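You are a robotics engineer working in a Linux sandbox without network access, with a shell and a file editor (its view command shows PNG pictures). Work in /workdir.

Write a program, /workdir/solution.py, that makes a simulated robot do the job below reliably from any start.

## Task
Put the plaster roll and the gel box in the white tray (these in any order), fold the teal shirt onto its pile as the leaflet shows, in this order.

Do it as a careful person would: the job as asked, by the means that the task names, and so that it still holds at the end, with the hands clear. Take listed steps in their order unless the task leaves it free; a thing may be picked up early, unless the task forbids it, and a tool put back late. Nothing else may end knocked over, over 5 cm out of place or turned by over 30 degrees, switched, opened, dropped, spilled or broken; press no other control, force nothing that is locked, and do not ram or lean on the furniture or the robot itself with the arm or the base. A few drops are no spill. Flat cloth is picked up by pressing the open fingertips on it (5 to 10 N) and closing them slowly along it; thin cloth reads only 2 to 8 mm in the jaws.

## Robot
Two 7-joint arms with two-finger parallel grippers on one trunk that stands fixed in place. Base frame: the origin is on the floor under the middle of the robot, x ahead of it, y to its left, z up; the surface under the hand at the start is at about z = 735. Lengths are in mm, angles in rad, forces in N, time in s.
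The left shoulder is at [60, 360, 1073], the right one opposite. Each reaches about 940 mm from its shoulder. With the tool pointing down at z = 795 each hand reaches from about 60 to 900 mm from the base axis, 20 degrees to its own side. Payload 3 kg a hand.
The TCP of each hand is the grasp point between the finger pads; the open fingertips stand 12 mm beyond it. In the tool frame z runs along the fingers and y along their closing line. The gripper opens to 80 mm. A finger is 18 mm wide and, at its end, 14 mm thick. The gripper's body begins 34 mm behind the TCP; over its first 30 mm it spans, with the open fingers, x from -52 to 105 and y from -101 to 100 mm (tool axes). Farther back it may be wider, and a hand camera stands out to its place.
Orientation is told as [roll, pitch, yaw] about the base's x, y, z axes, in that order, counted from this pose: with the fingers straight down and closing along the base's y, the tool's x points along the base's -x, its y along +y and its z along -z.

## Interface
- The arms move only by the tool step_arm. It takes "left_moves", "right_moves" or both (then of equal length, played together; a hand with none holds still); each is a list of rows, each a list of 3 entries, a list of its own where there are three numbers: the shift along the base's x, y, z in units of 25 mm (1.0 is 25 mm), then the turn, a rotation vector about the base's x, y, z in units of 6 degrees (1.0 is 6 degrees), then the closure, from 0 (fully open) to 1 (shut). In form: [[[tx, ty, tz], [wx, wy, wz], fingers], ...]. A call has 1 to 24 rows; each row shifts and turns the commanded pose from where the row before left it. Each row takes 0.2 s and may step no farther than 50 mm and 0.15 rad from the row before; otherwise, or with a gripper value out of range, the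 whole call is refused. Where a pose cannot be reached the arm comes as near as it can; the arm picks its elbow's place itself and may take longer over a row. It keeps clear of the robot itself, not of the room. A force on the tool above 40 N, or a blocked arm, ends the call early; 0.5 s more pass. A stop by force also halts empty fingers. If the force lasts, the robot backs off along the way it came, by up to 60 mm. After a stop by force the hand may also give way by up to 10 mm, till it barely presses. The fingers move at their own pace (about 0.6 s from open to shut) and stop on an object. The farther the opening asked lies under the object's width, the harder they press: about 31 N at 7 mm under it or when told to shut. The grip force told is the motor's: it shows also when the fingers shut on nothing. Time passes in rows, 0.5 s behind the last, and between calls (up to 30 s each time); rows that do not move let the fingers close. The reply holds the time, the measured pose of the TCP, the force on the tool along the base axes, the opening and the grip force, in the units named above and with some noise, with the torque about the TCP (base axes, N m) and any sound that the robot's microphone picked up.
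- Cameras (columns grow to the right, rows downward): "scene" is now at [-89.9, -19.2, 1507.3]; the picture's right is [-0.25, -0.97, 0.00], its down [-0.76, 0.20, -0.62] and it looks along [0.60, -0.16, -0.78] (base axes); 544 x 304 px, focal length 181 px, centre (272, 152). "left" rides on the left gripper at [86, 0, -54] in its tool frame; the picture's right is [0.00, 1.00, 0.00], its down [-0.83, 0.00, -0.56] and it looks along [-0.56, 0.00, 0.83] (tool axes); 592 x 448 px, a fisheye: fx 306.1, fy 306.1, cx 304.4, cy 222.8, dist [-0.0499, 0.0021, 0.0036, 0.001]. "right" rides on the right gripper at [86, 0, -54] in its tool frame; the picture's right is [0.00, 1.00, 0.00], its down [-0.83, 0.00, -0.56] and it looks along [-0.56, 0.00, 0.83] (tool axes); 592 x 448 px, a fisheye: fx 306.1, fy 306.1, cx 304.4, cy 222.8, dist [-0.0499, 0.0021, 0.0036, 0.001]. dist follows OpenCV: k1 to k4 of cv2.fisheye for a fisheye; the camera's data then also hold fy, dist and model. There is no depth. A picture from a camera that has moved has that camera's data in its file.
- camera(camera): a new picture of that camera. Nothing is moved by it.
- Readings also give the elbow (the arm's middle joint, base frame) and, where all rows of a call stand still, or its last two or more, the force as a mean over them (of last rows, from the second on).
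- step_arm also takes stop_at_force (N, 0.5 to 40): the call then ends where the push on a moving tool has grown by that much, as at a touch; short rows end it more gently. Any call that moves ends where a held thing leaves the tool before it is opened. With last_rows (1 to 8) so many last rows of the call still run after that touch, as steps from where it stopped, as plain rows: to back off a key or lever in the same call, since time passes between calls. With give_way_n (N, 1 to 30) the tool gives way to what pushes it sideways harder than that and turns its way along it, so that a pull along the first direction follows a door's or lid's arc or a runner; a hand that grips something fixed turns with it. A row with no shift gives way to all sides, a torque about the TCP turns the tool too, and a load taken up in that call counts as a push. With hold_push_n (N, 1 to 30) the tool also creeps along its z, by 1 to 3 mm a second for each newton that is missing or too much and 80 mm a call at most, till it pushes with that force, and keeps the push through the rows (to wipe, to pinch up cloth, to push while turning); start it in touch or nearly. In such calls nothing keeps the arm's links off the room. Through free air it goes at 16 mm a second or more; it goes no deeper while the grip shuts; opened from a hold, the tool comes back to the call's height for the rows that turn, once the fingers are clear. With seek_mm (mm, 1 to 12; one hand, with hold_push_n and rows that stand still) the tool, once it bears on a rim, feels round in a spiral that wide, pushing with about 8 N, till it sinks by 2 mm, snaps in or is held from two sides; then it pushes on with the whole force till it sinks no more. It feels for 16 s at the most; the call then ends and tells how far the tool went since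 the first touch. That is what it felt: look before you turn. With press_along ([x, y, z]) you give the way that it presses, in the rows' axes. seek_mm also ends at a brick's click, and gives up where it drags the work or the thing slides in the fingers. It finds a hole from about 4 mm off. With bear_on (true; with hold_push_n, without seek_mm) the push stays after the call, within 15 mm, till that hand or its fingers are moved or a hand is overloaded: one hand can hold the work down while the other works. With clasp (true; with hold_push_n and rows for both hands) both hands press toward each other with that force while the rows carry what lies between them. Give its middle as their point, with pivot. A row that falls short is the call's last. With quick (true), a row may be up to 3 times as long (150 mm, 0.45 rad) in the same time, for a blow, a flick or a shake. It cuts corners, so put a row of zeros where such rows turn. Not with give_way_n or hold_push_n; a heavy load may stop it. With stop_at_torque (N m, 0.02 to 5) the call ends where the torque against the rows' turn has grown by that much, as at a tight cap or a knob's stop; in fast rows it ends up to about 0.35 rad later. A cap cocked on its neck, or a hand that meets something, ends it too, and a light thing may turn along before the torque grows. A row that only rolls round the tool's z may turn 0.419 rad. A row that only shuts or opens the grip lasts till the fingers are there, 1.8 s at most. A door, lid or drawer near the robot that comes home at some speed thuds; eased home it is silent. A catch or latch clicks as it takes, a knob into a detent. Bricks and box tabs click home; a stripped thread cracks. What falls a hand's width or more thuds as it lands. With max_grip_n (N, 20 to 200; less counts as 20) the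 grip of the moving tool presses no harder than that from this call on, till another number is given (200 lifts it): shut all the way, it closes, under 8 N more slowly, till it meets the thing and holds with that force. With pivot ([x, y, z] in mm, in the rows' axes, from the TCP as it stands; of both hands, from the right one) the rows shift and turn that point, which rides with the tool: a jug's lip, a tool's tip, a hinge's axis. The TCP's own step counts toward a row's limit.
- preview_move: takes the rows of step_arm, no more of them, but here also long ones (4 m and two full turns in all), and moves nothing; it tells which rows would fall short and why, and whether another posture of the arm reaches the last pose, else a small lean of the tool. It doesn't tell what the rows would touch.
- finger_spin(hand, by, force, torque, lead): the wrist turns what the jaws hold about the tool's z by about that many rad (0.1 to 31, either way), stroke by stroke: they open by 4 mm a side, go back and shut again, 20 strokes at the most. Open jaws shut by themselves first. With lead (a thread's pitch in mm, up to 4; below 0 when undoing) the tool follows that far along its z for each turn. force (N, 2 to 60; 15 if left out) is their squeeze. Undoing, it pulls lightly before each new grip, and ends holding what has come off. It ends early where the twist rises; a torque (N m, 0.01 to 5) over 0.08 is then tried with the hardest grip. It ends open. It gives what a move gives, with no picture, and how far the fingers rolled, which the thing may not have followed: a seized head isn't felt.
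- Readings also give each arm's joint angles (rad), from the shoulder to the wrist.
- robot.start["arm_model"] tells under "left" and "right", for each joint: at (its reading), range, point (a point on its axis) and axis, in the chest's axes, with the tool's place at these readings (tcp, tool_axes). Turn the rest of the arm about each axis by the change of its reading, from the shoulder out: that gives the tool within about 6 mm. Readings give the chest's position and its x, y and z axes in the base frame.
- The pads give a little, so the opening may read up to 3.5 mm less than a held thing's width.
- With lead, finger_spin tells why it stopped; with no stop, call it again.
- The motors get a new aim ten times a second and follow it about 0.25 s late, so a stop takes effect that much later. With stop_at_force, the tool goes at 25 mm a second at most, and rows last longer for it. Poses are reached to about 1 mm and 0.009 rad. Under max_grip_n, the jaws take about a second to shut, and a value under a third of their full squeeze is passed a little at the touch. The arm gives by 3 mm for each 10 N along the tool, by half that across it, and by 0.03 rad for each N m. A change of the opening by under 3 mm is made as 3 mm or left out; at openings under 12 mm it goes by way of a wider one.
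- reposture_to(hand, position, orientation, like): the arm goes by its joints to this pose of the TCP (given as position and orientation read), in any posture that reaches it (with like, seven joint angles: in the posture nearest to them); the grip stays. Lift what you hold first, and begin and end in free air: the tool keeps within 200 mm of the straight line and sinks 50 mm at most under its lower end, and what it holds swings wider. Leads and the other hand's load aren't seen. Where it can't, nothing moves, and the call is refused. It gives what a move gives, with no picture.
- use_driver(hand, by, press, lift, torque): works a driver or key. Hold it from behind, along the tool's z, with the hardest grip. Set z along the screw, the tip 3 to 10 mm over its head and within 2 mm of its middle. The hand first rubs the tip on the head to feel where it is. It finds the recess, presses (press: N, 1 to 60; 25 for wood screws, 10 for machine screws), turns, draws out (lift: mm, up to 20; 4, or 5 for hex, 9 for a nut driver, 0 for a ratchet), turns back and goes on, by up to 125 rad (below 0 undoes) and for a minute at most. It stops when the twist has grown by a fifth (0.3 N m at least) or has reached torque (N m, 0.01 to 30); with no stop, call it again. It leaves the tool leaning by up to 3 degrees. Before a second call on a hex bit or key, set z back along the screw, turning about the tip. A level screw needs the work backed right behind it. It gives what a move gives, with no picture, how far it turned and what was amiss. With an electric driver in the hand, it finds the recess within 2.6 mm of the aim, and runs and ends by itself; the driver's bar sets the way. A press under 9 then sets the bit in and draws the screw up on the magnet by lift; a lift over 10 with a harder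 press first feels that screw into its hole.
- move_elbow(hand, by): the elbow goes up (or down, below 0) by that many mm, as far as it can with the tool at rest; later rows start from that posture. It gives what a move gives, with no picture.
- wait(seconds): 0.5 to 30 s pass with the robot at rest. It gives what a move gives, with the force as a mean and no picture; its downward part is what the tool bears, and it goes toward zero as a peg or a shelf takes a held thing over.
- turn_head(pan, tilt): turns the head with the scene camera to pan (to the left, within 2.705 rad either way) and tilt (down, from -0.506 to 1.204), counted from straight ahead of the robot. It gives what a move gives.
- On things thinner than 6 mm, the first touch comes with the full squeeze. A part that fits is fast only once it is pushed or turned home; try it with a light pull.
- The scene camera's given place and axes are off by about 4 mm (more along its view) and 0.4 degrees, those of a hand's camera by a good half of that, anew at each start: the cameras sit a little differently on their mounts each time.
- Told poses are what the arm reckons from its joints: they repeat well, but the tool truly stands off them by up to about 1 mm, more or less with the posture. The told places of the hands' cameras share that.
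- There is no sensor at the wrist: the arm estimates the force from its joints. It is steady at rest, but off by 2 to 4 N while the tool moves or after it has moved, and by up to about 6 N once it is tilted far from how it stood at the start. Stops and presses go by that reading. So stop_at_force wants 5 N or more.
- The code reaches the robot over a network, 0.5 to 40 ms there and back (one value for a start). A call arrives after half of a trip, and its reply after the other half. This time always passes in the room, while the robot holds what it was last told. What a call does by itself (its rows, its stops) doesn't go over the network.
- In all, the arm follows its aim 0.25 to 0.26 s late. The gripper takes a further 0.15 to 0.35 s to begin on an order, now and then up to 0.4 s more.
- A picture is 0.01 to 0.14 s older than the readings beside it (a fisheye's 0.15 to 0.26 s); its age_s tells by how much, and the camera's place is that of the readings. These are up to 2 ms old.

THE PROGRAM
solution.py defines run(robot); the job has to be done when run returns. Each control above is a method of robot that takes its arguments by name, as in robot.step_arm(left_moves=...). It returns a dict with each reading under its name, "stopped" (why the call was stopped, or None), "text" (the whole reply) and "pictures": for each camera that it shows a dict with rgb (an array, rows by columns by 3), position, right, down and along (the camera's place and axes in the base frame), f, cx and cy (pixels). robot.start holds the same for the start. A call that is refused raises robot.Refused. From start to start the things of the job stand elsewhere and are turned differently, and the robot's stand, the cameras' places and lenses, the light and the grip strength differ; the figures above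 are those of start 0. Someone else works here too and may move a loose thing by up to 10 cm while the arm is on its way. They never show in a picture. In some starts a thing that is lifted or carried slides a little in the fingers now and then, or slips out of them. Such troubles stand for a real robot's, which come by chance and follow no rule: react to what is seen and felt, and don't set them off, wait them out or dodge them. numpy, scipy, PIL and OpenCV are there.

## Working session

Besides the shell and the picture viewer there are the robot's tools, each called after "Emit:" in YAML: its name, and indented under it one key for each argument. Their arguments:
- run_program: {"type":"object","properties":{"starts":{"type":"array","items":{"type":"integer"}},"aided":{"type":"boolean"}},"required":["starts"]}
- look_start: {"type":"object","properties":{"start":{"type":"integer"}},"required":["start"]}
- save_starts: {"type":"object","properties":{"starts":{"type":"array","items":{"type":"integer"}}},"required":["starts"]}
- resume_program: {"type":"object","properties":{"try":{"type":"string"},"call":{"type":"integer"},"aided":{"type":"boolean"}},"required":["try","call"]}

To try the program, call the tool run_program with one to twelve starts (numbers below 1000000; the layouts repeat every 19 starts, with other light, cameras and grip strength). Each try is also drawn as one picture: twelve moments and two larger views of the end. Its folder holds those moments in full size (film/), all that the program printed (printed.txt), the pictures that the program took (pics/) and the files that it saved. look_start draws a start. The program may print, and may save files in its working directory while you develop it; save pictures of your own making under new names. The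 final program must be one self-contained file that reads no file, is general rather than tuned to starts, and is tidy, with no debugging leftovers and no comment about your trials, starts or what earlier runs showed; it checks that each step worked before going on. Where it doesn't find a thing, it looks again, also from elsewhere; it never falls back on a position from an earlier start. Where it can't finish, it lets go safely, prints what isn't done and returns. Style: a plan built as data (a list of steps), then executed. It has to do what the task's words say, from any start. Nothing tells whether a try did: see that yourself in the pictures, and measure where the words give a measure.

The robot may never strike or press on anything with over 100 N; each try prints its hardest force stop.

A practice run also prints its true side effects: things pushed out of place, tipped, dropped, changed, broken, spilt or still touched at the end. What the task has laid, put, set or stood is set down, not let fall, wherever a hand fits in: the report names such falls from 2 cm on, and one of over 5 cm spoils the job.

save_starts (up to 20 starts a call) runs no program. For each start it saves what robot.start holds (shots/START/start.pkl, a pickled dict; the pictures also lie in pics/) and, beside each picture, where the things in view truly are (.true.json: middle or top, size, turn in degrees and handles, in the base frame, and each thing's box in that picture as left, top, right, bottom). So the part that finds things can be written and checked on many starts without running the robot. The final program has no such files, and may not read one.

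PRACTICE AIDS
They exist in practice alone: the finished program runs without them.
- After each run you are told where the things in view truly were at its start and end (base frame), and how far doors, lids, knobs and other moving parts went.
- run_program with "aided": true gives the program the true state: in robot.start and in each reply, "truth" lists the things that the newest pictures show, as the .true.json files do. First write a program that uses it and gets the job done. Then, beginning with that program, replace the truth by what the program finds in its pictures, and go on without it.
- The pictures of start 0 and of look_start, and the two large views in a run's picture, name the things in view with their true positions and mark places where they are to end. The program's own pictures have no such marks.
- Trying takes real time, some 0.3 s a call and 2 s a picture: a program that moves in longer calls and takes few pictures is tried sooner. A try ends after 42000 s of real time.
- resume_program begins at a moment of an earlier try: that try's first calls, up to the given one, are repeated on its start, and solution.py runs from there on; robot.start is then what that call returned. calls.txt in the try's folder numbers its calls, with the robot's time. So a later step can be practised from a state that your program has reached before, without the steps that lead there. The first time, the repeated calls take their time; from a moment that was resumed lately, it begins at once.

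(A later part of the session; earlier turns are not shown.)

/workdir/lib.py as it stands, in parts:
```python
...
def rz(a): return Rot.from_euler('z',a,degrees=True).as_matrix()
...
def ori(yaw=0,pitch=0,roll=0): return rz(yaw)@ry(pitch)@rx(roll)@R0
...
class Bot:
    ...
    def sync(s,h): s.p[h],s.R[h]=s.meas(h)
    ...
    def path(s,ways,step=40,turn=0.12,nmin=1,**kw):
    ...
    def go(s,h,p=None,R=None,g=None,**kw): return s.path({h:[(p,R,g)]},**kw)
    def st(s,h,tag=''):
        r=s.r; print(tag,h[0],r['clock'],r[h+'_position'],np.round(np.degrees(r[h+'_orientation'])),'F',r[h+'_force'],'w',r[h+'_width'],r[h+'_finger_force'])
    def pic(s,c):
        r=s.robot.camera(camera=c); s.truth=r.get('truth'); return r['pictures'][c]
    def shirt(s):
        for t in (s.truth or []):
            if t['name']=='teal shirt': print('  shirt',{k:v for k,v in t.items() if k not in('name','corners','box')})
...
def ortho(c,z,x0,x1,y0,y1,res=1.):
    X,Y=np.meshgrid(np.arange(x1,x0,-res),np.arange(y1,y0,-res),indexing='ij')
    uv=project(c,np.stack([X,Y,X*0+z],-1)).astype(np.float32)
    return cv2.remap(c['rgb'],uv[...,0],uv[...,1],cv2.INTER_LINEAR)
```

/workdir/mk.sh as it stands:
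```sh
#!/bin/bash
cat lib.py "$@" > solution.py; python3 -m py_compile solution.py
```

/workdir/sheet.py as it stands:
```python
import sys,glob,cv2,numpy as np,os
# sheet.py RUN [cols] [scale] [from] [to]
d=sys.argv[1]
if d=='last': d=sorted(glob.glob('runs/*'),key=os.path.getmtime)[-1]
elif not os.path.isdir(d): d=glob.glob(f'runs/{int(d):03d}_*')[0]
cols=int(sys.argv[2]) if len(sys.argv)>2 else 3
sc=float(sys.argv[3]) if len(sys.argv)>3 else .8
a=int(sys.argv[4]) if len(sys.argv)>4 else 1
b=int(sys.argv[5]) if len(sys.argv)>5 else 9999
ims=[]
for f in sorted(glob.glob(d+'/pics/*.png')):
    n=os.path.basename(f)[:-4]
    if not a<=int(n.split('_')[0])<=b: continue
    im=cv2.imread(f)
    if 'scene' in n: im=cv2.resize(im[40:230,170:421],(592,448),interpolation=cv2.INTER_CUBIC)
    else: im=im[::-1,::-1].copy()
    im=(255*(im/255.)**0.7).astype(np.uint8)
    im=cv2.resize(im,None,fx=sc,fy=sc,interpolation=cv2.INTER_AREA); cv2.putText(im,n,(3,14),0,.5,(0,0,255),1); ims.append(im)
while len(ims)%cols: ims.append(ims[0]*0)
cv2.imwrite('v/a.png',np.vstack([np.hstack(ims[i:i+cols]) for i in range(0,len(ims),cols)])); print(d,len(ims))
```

Emit:
run_program:
  starts: [0]
  aided: true

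```text
start 0: the program ran to its end; ended at 22 s after 24 calls; force stops 0; side effects: none; picture: runs/004_start0/film.png
truly, at the start (base frame, mm): plaster roll middle [738.0, 117.0, 747.0], turned 5.0 degrees; shirt tray top [575.0, 210.0, 739.0], turned -83.0 degrees; gel box middle [467.0, 51.0, 748.0], turned -35.0 degrees; teal shirt middle [661.0, -200.0, 737.0], its own corners (two of the hem, then the upper outer ends) [[429.0, -367.0, 737.0], [430.0, -34.0, 737.0], [776.0, 52.0, 738.0], [776.0, -453.0, 738.0]], the middle of its top edge [864.0, -200.0, 737.0], 100% lying open; white tray middle [575.0, 210.0, 750.0], turned -83.0 degrees; red tape gun middle [589.0, 404.0, 764.0], turned 10.0 degrees; folded teal shirt middle [596.0, -560.0, 766.0], turned -97.0 degrees; folded teal shirt middle [593.0, -574.0, 745.0], turned -99.0 degrees
truly, at the end (base frame, mm): plaster roll middle [738.0, 117.0, 747.0], turned 5.0 degrees; shirt tray top [575.0, 210.0, 739.0], turned -83.0 degrees; gel box middle [467.0, 51.0, 748.0], turned -35.0 degrees; teal shirt middle [650.0, -199.0, 739.0], its own corners (two of the hem, then the upper outer ends) [[430.0, -266.0, 750.0], [418.0, -49.0, 737.0], [762.0, 46.0, 737.0], [736.0, -441.0, 737.0]], the middle of its top edge [855.0, -204.0, 737.0], 93% lying open; white tray middle [575.0, 210.0, 750.0], turned -83.0 degrees; folded teal shirt middle [596.0, -560.0, 766.0], turned -97.0 degrees; folded teal shirt middle [593.0, -574.0, 745.0], turned -99.0 degrees
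touch r 7.9 [450.1, -344.8, 749.9] [ 0.  0. -0.] F [0.8, 0.3, 3.9] w 40.0 0.1
push r 9.0 [450.2, -344.7, 749.4] [ 0.  0. -0.] F [-0.2, 0.5, 7.3] w 40.0 0.1
shut r 11.7 [450.6, -344.4, 749.7] [ 0. -0.  0.] F [-0.2, 0.6, 6.0] w 3.7 30.8
  shirt {'centre': [656.0, -208.0, 737.0], 'top_z': 751.0, 'own_corners': [[432.0, -354.0, 736.0], [418.0, -52.0, 737.0], [761.0, 48.0, 737.0], [778.0, -455.0, 736.0]], 'lies_open': 1.0, 'neck': [859.0, -200.0, 737.0]}
 r 13.2 [449.8, -335.1, 787.8] [ 0. -0.  0.] F [-0.4, 0.7, 0.4] w 3.7 31.1
  shirt {'centre': [654.0, -207.0, 739.0], 'top_z': 789.0, 'own_corners': [[431.0, -343.0, 767.0], [418.0, -50.0, 737.0], [762.0, 47.0, 737.0], [771.0, -456.0, 737.0]], 'lies_open': 1.0, 'neck': [857.0, -203.0, 737.0]}
 r 15.0 [450.0, -290.4, 813.4] [ 0. -0.  0.] F [-1.1, -0.5, -0.5] w 3.7 31.1
  shirt {'centre': [651.0, -202.0, 742.0], 'top_z': 815.0, 'own_corners': [[431.0, -298.0, 793.0], [418.0, -50.0, 737.0], [762.0, 46.0, 737.0], [746.0, -447.0, 737.0]], 'lies_open': 0.96, 'neck': [855.0, -204.0, 737.0]}
 r 17.1 [448.8, -246.1, 758.3] [ 0. -0.  0.] F [-0.8, -1.2, 2.6] w 3.7 30.3
  shirt {'centre': [650.0, -198.0, 739.0], 'top_z': 761.0, 'own_corners': [[431.0, -256.0, 742.0], [418.0, -50.0, 737.0], [762.0, 46.0, 737.0], [736.0, -441.0, 737.0]], 'lies_open': 0.92, 'neck': [855.0, -205.0, 737.0]}
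  shirt {'centre': [650.0, -199.0, 739.0], 'top_z': 761.0, 'own_corners': [[430.0, -266.0, 750.0], [418.0, -49.0, 737.0], [762.0, 46.0, 737.0], [736.0, -441.0, 737.0]], 'lies_open': 0.93, 'neck': [855.0, -204.0, 737.0]}
  shirt {'centre': [650.0, -199.0, 739.0], 'top_z': 761.0, 'own_corners': [[430.0, -266.0, 750.0], [418.0, -49.0, 737.0], [762.0, 46.0, 737.0], [736.0, -441.0, 737.0]], 'lies_open': 0.93, 'neck': [855.0, -204.0, 737.0]}
```

```bash
cd /workdir; python3 sheet.py last 4 0.75
```

```text
runs/004_start0 12
```

View /workdir/v/a.png

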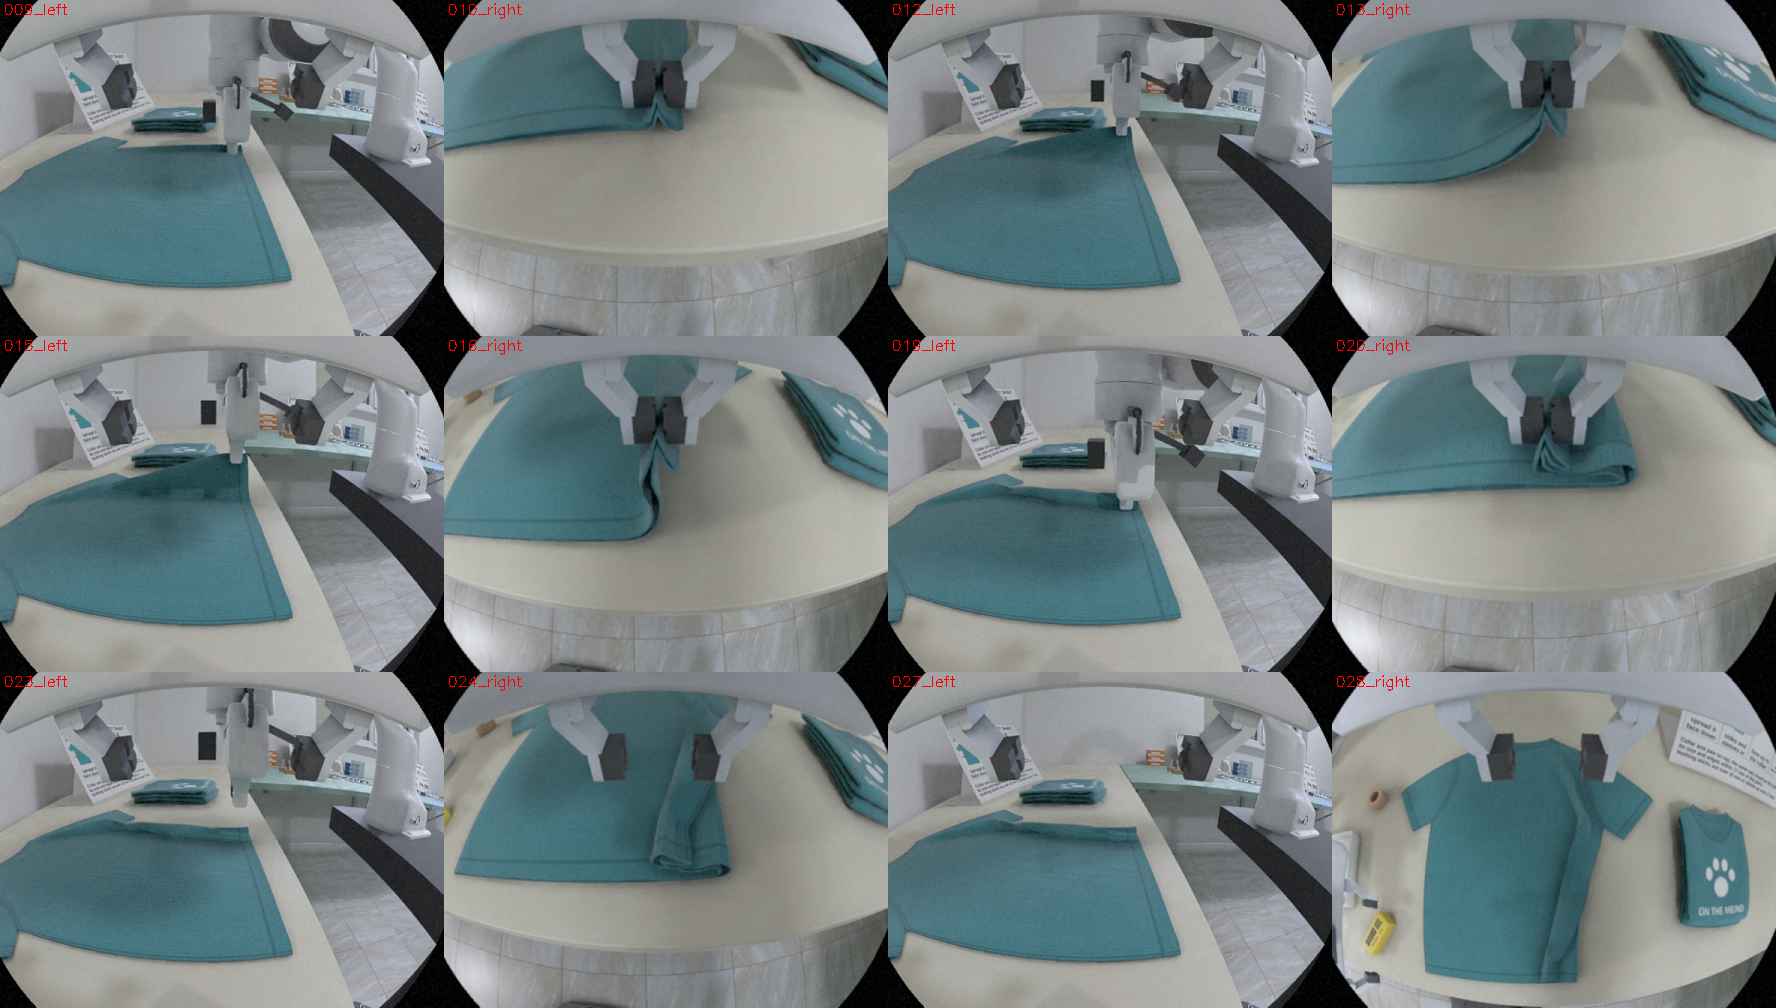

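```bash
cd /workdir; which gcc g++ cc clang; python3 -c "import numba" ; python3 -c "import matplotlib"; cat > e.py <<'E'
import os
T0=time.time()
def grab(b,h,edge,inw,yaw,w,depth,roll=0,hold='inner',n=5,push=7,pitch=0):
    # inner finger's face stands `depth` inside the edge
    inw=np.array([*inw,0.]); c=np.array([*edge,0.])+inw*(depth-w/2)
    R=Rot.from_rotvec(np.cross([0,0,-1],inw)*np.radians(roll)).as_matrix()@ori(yaw,pitch)
    b.path({h:[(c+[0,0,785],R,1-w/80),(c+[0,0,757],)]})
    b.go(h,c+[0,0,740],step=3,stop_at_force=5); b.st(h,'touch')
    b.go(h,b.p[h]+(inw*w/2 if hold=='inner' else 0),g=1,nmin=n,hold_push_n=push); b.st(h,'shut')
    print('T',time.time()-T0)
def run(robot):
    b=Bot(robot); print(os.getcwd(),time.time())
    k={562:0,607:1,567:2}[int(b.r['left_position'][0])]
    def see(): b.pic('right'); b.shirt(); print('T',time.time()-T0)
    x=[600,450,600][k]; w,depth,roll=[(24,20,0),(30,20,8),(24,28,0)][k]
    grab(b,'right',[x,-367],[0,1],0,w,depth,roll); see()
    b.path({'right':[([x,-335,790],),([x,-294,806],ori()),([x,-255,790],),([x,-232,760],ori(0,0,-20))]},step=15); see()
    b.go('right',g=0.75,nmin=2); b.go('right',b.p['right']+[0,30,40],step=20); see()
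    b.go('right',[620,-250,980],ori(0,15)); see(); b.st('right')
E
./mk.sh e.py
```

```text
which: no gcc in (/usr/local/sbin:/usr/local/bin:/usr/sbin:/usr/bin:/sbin:/bin)
which: no g++ in (/usr/local/sbin:/usr/local/bin:/usr/sbin:/usr/bin:/sbin:/bin)
which: no cc in (/usr/local/sbin:/usr/local/bin:/usr/sbin:/usr/bin:/sbin:/bin)
which: no clang in (/usr/local/sbin:/usr/local/bin:/usr/sbin:/usr/bin:/sbin:/bin)
Traceback (most recent call last):
  File "<string>", line 1, in <module>
    import numba
ModuleNotFoundError: No module named 'numba'
Traceback (most recent call last):
  File "<string>", line 1, in <module>
    import matplotlib
ModuleNotFoundError: No module named 'matplotlib'
```

Emit:
run_program:
  starts: [0,4,10]
  aided: true

```text
start 0: the program ran to its end; ended at 12 s after 11 calls; force stops 0; side effects: none; picture: runs/005_start0/film.png
truly, at the start (base frame, mm): plaster roll middle [738.0, 117.0, 747.0], turned 5.0 degrees; shirt tray top [575.0, 210.0, 739.0], turned -83.0 degrees; gel box middle [467.0, 51.0, 748.0], turned -35.0 degrees; teal shirt middle [661.0, -200.0, 737.0], its own corners (two of the hem, then the upper outer ends) [[429.0, -367.0, 737.0], [430.0, -34.0, 737.0], [776.0, 52.0, 738.0], [776.0, -453.0, 738.0]], the middle of its top edge [864.0, -200.0, 737.0], 100% lying open; white tray middle [575.0, 210.0, 750.0], turned -83.0 degrees; red tape gun middle [589.0, 404.0, 764.0], turned 10.0 degrees; folded teal shirt middle [596.0, -560.0, 766.0], turned -97.0 degrees; folded teal shirt middle [593.0, -574.0, 745.0], turned -99.0 degrees
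truly, at the end (base frame, mm): plaster roll middle [738.0, 117.0, 747.0], turned 5.0 degrees; shirt tray top [575.0, 210.0, 739.0], turned -83.0 degrees; gel box middle [467.0, 51.0, 748.0], turned -35.0 degrees; teal shirt middle [660.0, -204.0, 737.0], its own corners (two of the hem, then the upper outer ends) [[432.0, -371.0, 737.0], [430.0, -39.0, 737.0], [772.0, 49.0, 737.0], [775.0, -455.0, 737.0]], the middle of its top edge [862.0, -203.0, 737.0], 100% lying open; white tray middle [575.0, 210.0, 750.0], turned -83.0 degrees; red tape gun middle [589.0, 404.0, 764.0], turned 10.0 degrees; folded teal shirt middle [596.0, -560.0, 766.0], turned -97.0 degrees; folded teal shirt middle [593.0, -574.0, 745.0], turned -99.0 degrees
/workdir/runs/005_start0 1798443812.8178532
touch r 3.8 [600.7, -359.0, 750.2] [-0.  0. -0.] F [-0.2, 0.4, 2.5] w 24.5 0.0
shut r 5.3 [600.7, -347.3, 749.5] [ 0. -0. -0.] F [-0.8, -1.7, 7.0] w 1.6 1.0
T 89.26596760749817
  shirt {'centre': [661.0, -204.0, 737.0], 'top_z': 743.0, 'own_corners': [[432.0, -372.0, 737.0], [431.0, -39.0, 737.0], [772.0, 48.0, 737.0], [774.0, -455.0, 737.0]], 'lies_open': 1.0, 'neck': [862.0, -203.0, 737.0]}
T 91.50409650802612
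  shirt {'centre': [661.0, -204.0, 737.0], 'top_z': 742.0, 'own_corners': [[431.0, -372.0, 737.0], [431.0, -39.0, 737.0], [772.0, 48.0, 737.0], [775.0, -455.0, 737.0]], 'lies_open': 1.0, 'neck': [862.0, -203.0, 737.0]}
T 126.07566857337952
  shirt {'centre': [660.0, -204.0, 737.0], 'top_z': 742.0, 'own_corners': [[432.0, -371.0, 737.0], [430.0, -39.0, 737.0], [772.0, 49.0, 737.0], [775.0, -455.0, 737.0]], 'lies_open': 1.0, 'neck': [862.0, -203.0, 737.0]}
T 169.4947578907013
  shirt {'centre': [660.0, -204.0, 737.0], 'top_z': 742.0, 'own_corners': [[432.0, -371.0, 737.0], [430.0, -39.0, 737.0], [772.0, 49.0, 737.0], [775.0, -455.0, 737.0]], 'lies_open': 1.0, 'neck': [862.0, -203.0, 737.0]}
T 174.6617624759674
 r 12.4 [619.2, -249.8, 977.9] [ 0. 15.  0.] F [-1.1, 1.0, 1.4] w 20.1 0.1

start 4: the program ran to its end; ended at 12 s after 11 calls; force stops 0; side effects: none; picture: runs/005_start4/film.png
truly, at the start (base frame, mm): plaster roll middle [493.0, 25.0, 747.0], turned -103.0 degrees; shirt tray top [590.0, 201.0, 739.0], turned -119.0 degrees; gel box middle [577.0, 31.0, 748.0], turned 0.0 degrees; teal shirt middle [661.0, -200.0, 737.0], its own corners (two of the hem, then the upper outer ends) [[429.0, -367.0, 737.0], [430.0, -34.0, 737.0], [776.0, 52.0, 738.0], [776.0, -453.0, 738.0]], the middle of its top edge [864.0, -200.0, 737.0], 100% lying open; red tape gun middle [589.0, 404.0, 764.0], turned 10.0 degrees; white tray middle [590.0, 201.0, 750.0], turned -119.0 degrees
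truly, at the end (base frame, mm): plaster roll middle [493.0, 25.0, 747.0], turned -103.0 degrees; shirt tray top [590.0, 201.0, 739.0], turned -119.0 degrees; gel box middle [577.0, 31.0, 748.0], turned 0.0 degrees; teal shirt middle [661.0, -199.0, 737.0], its own corners (two of the hem, then the upper outer ends) [[429.0, -361.0, 737.0], [430.0, -34.0, 737.0], [776.0, 52.0, 737.0], [773.0, -452.0, 737.0]], the middle of its top edge [863.0, -201.0, 737.0], 100% lying open; red tape gun middle [589.0, 404.0, 764.0], turned 10.0 degrees; white tray middle [590.0, 201.0, 750.0], turned -119.0 degrees; folded teal shirt middle [558.0, -556.0, 766.0], turned -88.0 degrees; folded teal shirt middle [557.0, -564.0, 745.0], turned -90.0 degrees
/workdir/runs/005_start4 1798443812.999909
touch r 3.6 [450.0, -362.7, 751.6] [ 8. -0.  0.] F [-1.1, 0.9, 0.3] w 30.1 0.1
shut r 5.2 [449.5, -347.0, 749.5] [ 8. -0.  0.] F [-0.8, -1.4, 5.0] w 0.0 14.4
T 65.7178750038147
  shirt {'centre': [661.0, -200.0, 737.0], 'top_z': 750.0, 'own_corners': [[430.0, -350.0, 736.0], [430.0, -34.0, 737.0], [776.0, 52.0, 737.0], [775.0, -452.0, 738.0]], 'lies_open': 1.0, 'neck': [864.0, -200.0, 737.0]}
T 69.38118886947632
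  shirt {'centre': [661.0, -200.0, 737.0], 'top_z': 742.0, 'own_corners': [[432.0, -365.0, 737.0], [430.0, -34.0, 737.0], [776.0, 52.0, 737.0], [775.0, -452.0, 737.0]], 'lies_open': 1.0, 'neck': [864.0, -200.0, 737.0]}
T 109.64012622833252
  shirt {'centre': [661.0, -199.0, 737.0], 'top_z': 742.0, 'own_corners': [[429.0, -361.0, 737.0], [430.0, -34.0, 737.0], [776.0, 52.0, 737.0], [773.0, -452.0, 737.0]], 'lies_open': 1.0, 'neck': [863.0, -201.0, 737.0]}
T 154.7462613582611
  shirt {'centre': [661.0, -199.0, 737.0], 'top_z': 742.0, 'own_corners': [[429.0, -361.0, 737.0], [430.0, -34.0, 737.0], [776.0, 52.0, 737.0], [773.0, -452.0, 737.0]], 'lies_open': 1.0, 'neck': [863.0, -201.0, 737.0]}
T 161.94384145736694
 r 12.4 [619.7, -249.3, 978.2] [ 0. 16.  0.] F [-1.1, 1.9, -0.1] w 20.1 0.0

start 10: the program ran to its end; ended at 13 s after 11 calls; force stops 0; side effects: none; picture: runs/005_start10/film.png
truly, at the start (base frame, mm): plaster roll middle [433.0, 81.0, 747.0], turned -117.0 degrees; shirt tray top [604.0, 189.0, 739.0], turned -62.0 degrees; gel box middle [540.0, 7.0, 748.0], turned -1.0 degrees; teal shirt middle [661.0, -200.0, 737.0], its own corners (two of the hem, then the upper outer ends) [[429.0, -367.0, 737.0], [430.0, -34.0, 737.0], [776.0, 52.0, 738.0], [776.0, -453.0, 738.0]], the middle of its top edge [864.0, -200.0, 737.0], 100% lying open; white tray middle [604.0, 189.0, 750.0], turned -62.0 degrees; red tape gun middle [589.0, 404.0, 764.0], turned 10.0 degrees
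truly, at the end (base frame, mm): plaster roll middle [433.0, 81.0, 747.0], turned -117.0 degrees; shirt tray top [604.0, 189.0, 739.0], turned -62.0 degrees; gel box middle [540.0, 7.0, 748.0], turned -1.0 degrees; teal shirt middle [660.0, -203.0, 737.0], its own corners (two of the hem, then the upper outer ends) [[434.0, -371.0, 737.0], [430.0, -38.0, 737.0], [771.0, 49.0, 737.0], [772.0, -453.0, 737.0]], the middle of its top edge [863.0, -202.0, 737.0], 100% lying open; white tray middle [604.0, 189.0, 750.0], turned -62.0 degrees; red tape gun middle [589.0, 404.0, 764.0], turned 10.0 degrees; folded teal shirt middle [552.0, -592.0, 766.0], turned -95.0 degrees; folded teal shirt middle [549.0, -605.0, 745.0], turned -98.0 degrees
/workdir/runs/005_start10 1798443813.4644194
touch r 4.0 [600.6, -350.8, 749.5] [ 0. -0.  0.] F [-0.3, 0.0, 1.3] w 24.0 0.0
shut r 5.5 [600.8, -339.8, 749.0] [-0. -0. -0.] F [0.1, -1.5, 7.2] w 0.0 16.4
T 95.4416036605835
  shirt {'centre': [661.0, -204.0, 737.0], 'top_z': 742.0, 'own_corners': [[433.0, -372.0, 737.0], [431.0, -40.0, 737.0], [771.0, 48.0, 737.0], [774.0, -454.0, 737.0]], 'lies_open': 1.0, 'neck': [862.0, -203.0, 737.0]}
T 99.31420278549194
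  shirt {'centre': [661.0, -204.0, 737.0], 'top_z': 742.0, 'own_corners': [[432.0, -372.0, 737.0], [431.0, -40.0, 737.0], [771.0, 48.0, 737.0], [774.0, -454.0, 737.0]], 'lies_open': 1.0, 'neck': [862.0, -203.0, 737.0]}
T 133.7041654586792
  shirt {'centre': [660.0, -203.0, 737.0], 'top_z': 742.0, 'own_corners': [[434.0, -371.0, 737.0], [430.0, -38.0, 737.0], [771.0, 49.0, 737.0], [772.0, -453.0, 737.0]], 'lies_open': 1.0, 'neck': [863.0, -202.0, 737.0]}
T 174.68898272514343
  shirt {'centre': [660.0, -203.0, 737.0], 'top_z': 742.0, 'own_corners': [[434.0, -371.0, 737.0], [430.0, -38.0, 737.0], [771.0, 49.0, 737.0], [772.0, -453.0, 737.0]], 'lies_open': 1.0, 'neck': [863.0, -202.0, 737.0]}
T 181.72656989097595
 r 12.9 [618.3, -248.5, 977.0] [ 0. 15.  0.] F [0.5, -1.0, 1.0] w 20.1 0.0
```

```bash
cd /workdir; cat > multi.py <<'E'
import sys,glob,cv2,numpy as np,os
# multi.py first last cols scale : all pictures of several runs
a,b,cols,sc=int(sys.argv[1]),int(sys.argv[2]),int(sys.argv[3]),float(sys.argv[4])
ims=[]
for d in sorted(glob.glob('runs/*')):
    r=int(os.path.basename(d).split('_')[0])
    if not a<=r<=b: continue
    for f in sorted(glob.glob(d+'/pics/*.png')):
        n=os.path.basename(f)[:-4]
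        if n.startswith('000'): continue
        im=cv2.imread(f)
        if 'scene' in n: im=cv2.resize(im[40:230,170:421],(592,448),interpolation=cv2.INTER_CUBIC)
        else: im=im[::-1,::-1].copy()
        im=(255*(im/255.)**0.7).astype(np.uint8)
        im=cv2.resize(im,None,fx=sc,fy=sc,interpolation=cv2.INTER_AREA); cv2.putText(im,f'{r}:{n}',(3,14),0,.5,(0,0,255),1); ims.append(im)
    while len(ims)%cols: ims.append(ims[0]*0)
cv2.imwrite('v/a.png',np.vstack([np.hstack(ims[i:i+cols]) for i in range(0,len(ims),cols)]))
E
python3 multi.py 5 7 4 0.75
```

```text
(no output)
```

View /workdir/v/a.png

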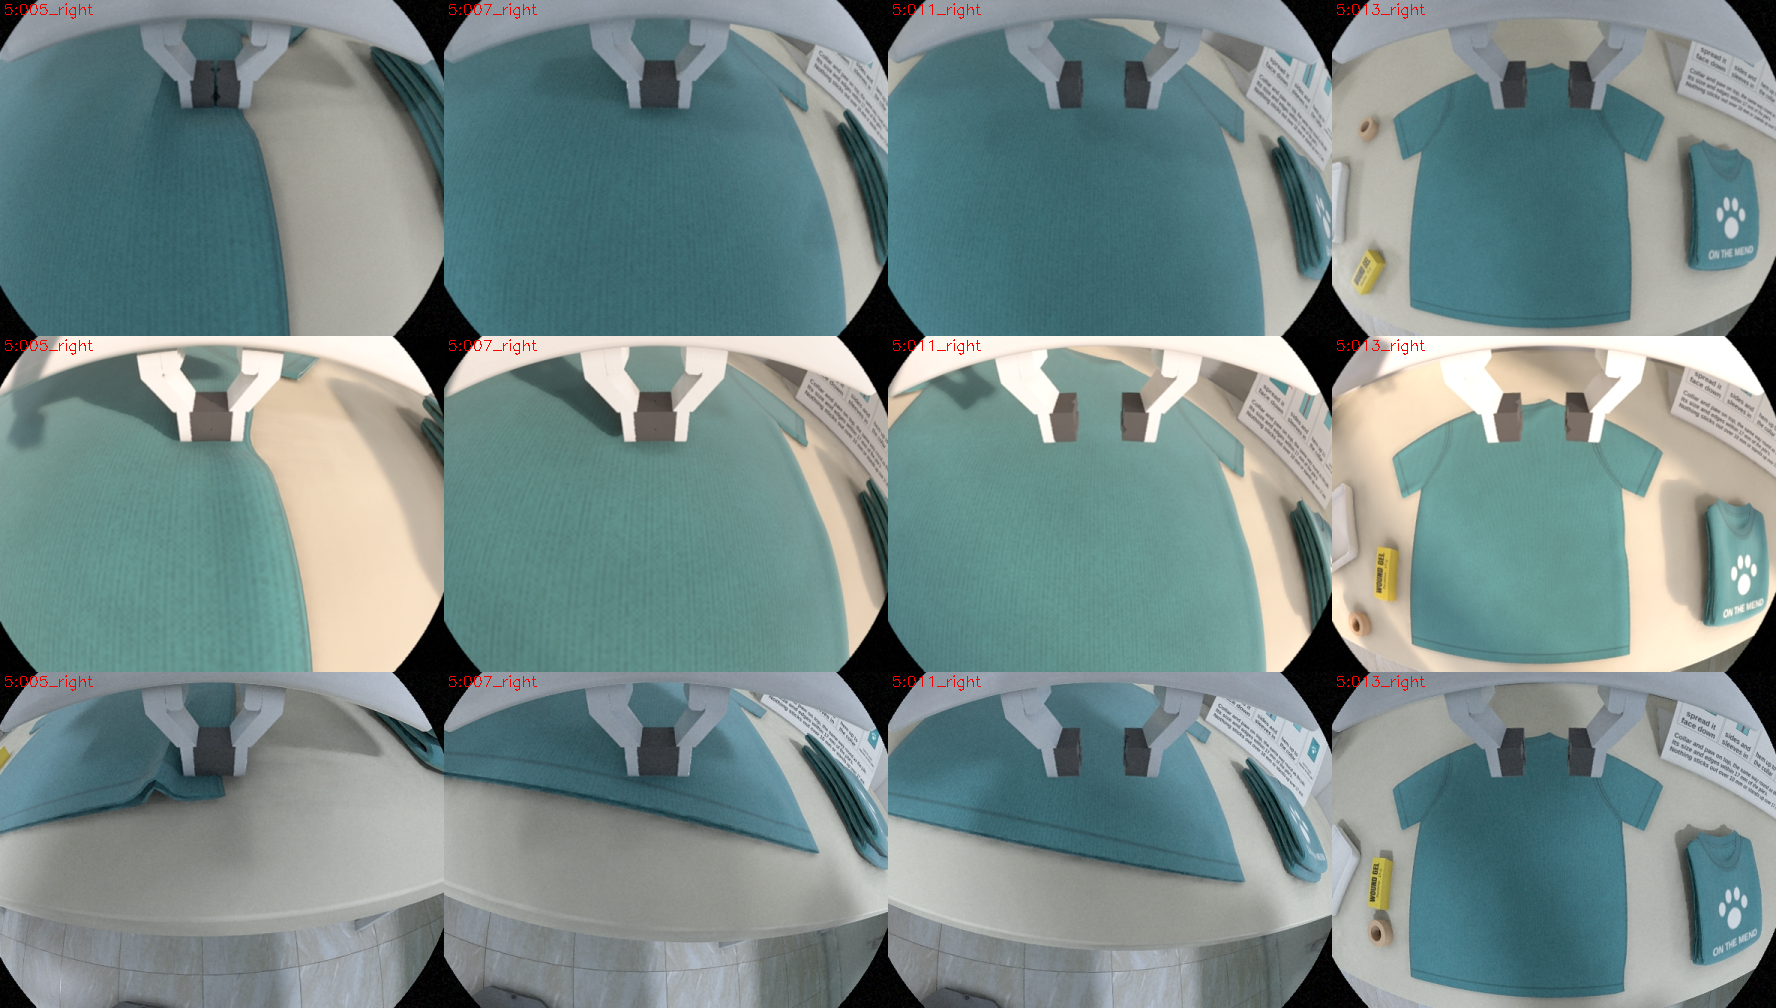

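```bash
cd /workdir
python3 - <<'E'
from lib import *
import json
def load(f):
    c=json.load(open(f+'.json')); c['rgb']=cv2.imread(f+'.png'); return c
c=load('runs/003_start0/pics/011_right'); c2=load('runs/003_start0/pics/000_right')
out=[]
for cc in (c,c2):
    im=ortho(cc,738,300,1000,-750,150,1.)
    im=(255*(im/255.)**0.7).astype(np.uint8)
    for x in range(300,1000,50): cv2.line(im,(0,1000-x),(900,1000-x),(0,0,255),1); cv2.putText(im,str(x),(0,1000-x),0,.4,(0,0,0))
    for y in range(-750,150,50): cv2.line(im,(150-y,0),(150-y,700),(0,0,255),1); cv2.putText(im,str(y),(150-y,10),0,.4,(0,0,0))
    out.append(im)
cv2.imwrite('v/a.png',np.hstack(out))
E
```

```text
(no output)
```

View /workdir/v/a.png

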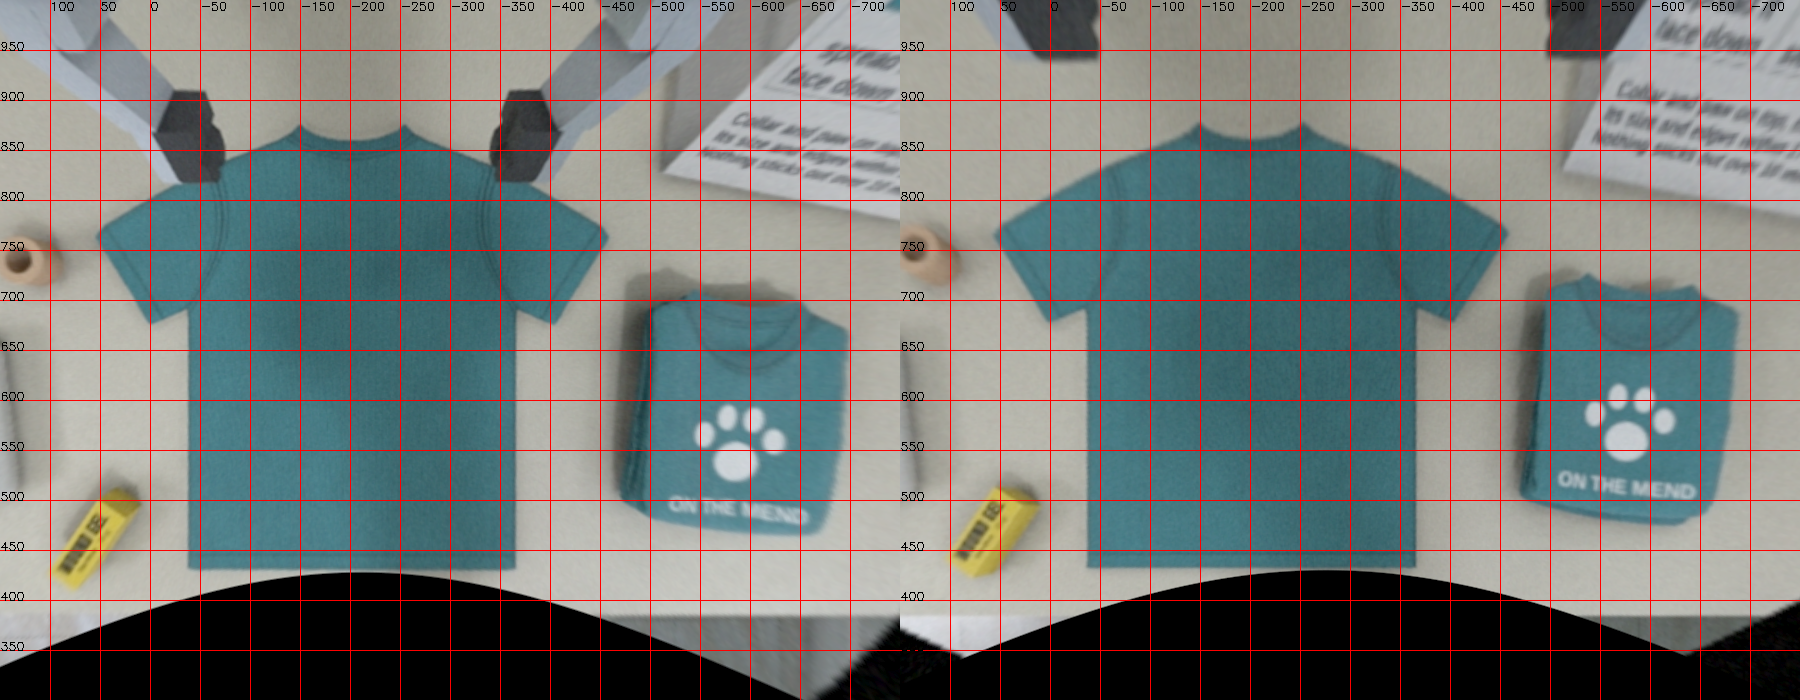

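```bash
cd /workdir
cat >> lib.py <<'E'
import os
def variant(): return int(os.getcwd().split('start')[-1])//19
LOG=open('log.txt','w')
def print(*a): LOG.write(' '.join(map(str,a))+'\n'); LOG.flush()
def V(x,y,z=0.): return np.array([x,y,z],float)
def top(b,h='right',p=(640,-200,1090),tag=None):
    b.go(h,p,ori(0,15),0,step=50); c=b.pic(h); b.shirt()
    b.n+=1; im=ortho(c,742,330,930,-520,120,1.); cv2.imwrite(f'o{b.n}.png',im[...,::-1])
def pinch(b,G,w=40,n=8,push=7,comp=1.0,z=752,lag=1,hover=790):
    "G: hand -> (centre xy, R, inward unit)"
    b.path({h:[(V(*c[:2],max(hover,0)),R,1-w/80),(V(*c[:2],z),)] for h,(c,R,i) in G.items()})
    b.path({h:[()] for h in G},nmin=2,hold_push_n=push)
    rows={h:[[((np.array(i)*w/2*comp/n if k>=lag else np.zeros(3))/25).tolist(),[0,0,0],min(1.,1-w/80*(1-(k+1)/n))] for k in range(n+lag)]+[[[0,0,0],[0,0,0],1]] for h,(c,R,i) in G.items()}
    b.r=b.robot.step_arm(**{h+'_moves':rows[h] for h in G},hold_push_n=push)
    for h in G: b.sync(h); b.g[h]=1.; b.st(h,'shut')
def arc(b,A,n=10,k=0.9):
    "A: hand -> (end position, end R)"
    ways={}
    for h,(q,R) in A.items():
        p=b.p[h]; d=q-p; r=np.linalg.norm(d[:2])/2; v=Rot.from_matrix(R@b.R[h].T).as_rotvec()
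        ways[h]=[(p+d*(1-np.cos(t))/2+V(0,0,k*r*np.sin(t)),Rot.from_rotvec(v*t/np.pi).as_matrix()@b.R[h]) for t in np.linspace(0,np.pi,n+1)[1:]]
    b.path(ways,step=48,turn=.145)
def sweep(b,D,w=14,dist=45):
    b.path({h:[(None,None,1-w/80)] for h in D})
    b.path({h:[(b.p[h]+np.array(d)*dist,),(b.p[h]+np.array(d)*dist+V(0,0,30),)] for h,d in D.items()},step=15)
E
cat > osheet.py <<'E'
import sys,glob,cv2,numpy as np,os,re
# osheet.py RUN pattern cols scale [x0 y0 x1 y1]
run,pat,cols,sc=int(sys.argv[1]),sys.argv[2],int(sys.argv[3]),float(sys.argv[4]); ims=[]
sel=os.environ.get('S')
for d in sorted(glob.glob(f'runs/{run:03d}_*'),key=lambda s:int(re.findall(r'start(\d+)',s)[0]) if 'start' in s else 0):
    k=int(re.findall(r'start(\d+)',d)[0]) if 'start' in d else 0
    if sel and str(k) not in sel.split(','): continue
    for f in sorted(sum([glob.glob(d+'/'+p) for p in pat.split(',')],[])):
        n=os.path.basename(f)[:-4]
        if n.startswith('000'): continue
        im=cv2.imread(f)
        if 'left' in n or 'right' in n: im=im[::-1,::-1].copy()
        if len(sys.argv)>5: a=list(map(int,sys.argv[5:9])); im=im[a[1]:a[3],a[0]:a[2]]
        g=cv2.cvtColor(im,6); im=np.clip(255*(im/max(np.percentile(g,97),1)*.85)**0.75,0,255).astype(np.uint8)
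        im=cv2.resize(im,None,fx=sc,fy=sc,interpolation=cv2.INTER_AREA if sc<1 else cv2.INTER_CUBIC); cv2.putText(im,f's{k}:{n}',(3,14),0,.5,(0,0,255),1); ims.append(im)
H=max(i.shape[0] for i in ims); W=max(i.shape[1] for i in ims)
ims=[np.pad(i,((0,H-i.shape[0]),(0,W-i.shape[1]),(0,0))) for i in ims]
while len(ims)%cols: ims.append(ims[0]*0)
cv2.imwrite('v/a.png',np.vstack([np.hstack(ims[i:i+cols]) for i in range(0,len(ims),cols)]))
E
cat > e.py <<'E'
def fold1(b,c,yaw=0,w=40,yf=-294,zend=760,k=.9,n=8,comp=1.,sw=True):
    i=rz(yaw)@V(0,1)
    pinch(b,{'right':(c,ori(yaw),i)},w=w,n=n,comp=comp); b.pic('right')
    m=V(*c)+i*w/2; q=V(m[0],2*yf-m[1]-5,zend)
    arc(b,{'right':(q,ori(-yaw))},k=k,n=10 if c[0]>600 else 7); b.pic('right')
    sweep(b,{'right':rz(-yaw)@V(0,1)})
    top(b)
def run(robot):
    b=Bot(robot); k=variant(); t=time.time()
    hem=lambda **a: fold1(b,(450,-343),**a)
    if k==0: fold1(b,(762,-420)); hem()
    if k==1: fold1(b,(735,-410),yaw=-31); hem()
    if k==2: fold1(b,(705,-388)); hem()
    if k==3: hem(); fold1(b,(762,-420))
    if k==4:
        G={'right':((762,20),ori(0,-10),V(0,-1)),'left':((450,-57),ori(),V(0,-1))}
        b.go('left',(380,100,950)); b.go('right',(762,20,830),ori(0,-10)); b.go('left',(450,-57,850))
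        pinch(b,G); b.pic('left')
        arc(b,{'right':(V(762,-207,760),ori()),'left':(V(450,-130,760),ori())}); b.pic('left')
        sweep(b,{'right':V(0,-1),'left':V(0,-1)}); b.go('left',(450,200,950)); top(b)
    if k==5: fold1(b,(660,-343)); fold1(b,(500,-343))
    if k==6: fold1(b,(450,-348),w=32,comp=0)
    if k==7: fold1(b,(450,-348),w=32,comp=1)
    if k==8: fold1(b,(450,-353),w=40,comp=1)
    if k==9: fold1(b,(520,-345),w=40,comp=1,zend=756)
    if k==10: fold1(b,(450,-348),w=26,comp=0,n=10)
    if k==11: fold1(b,(735,-410),yaw=-31,k=1.25,yf=-285)
    print('T',time.time()-t)
E
./mk.sh e.py
```

```text
(no output)
```

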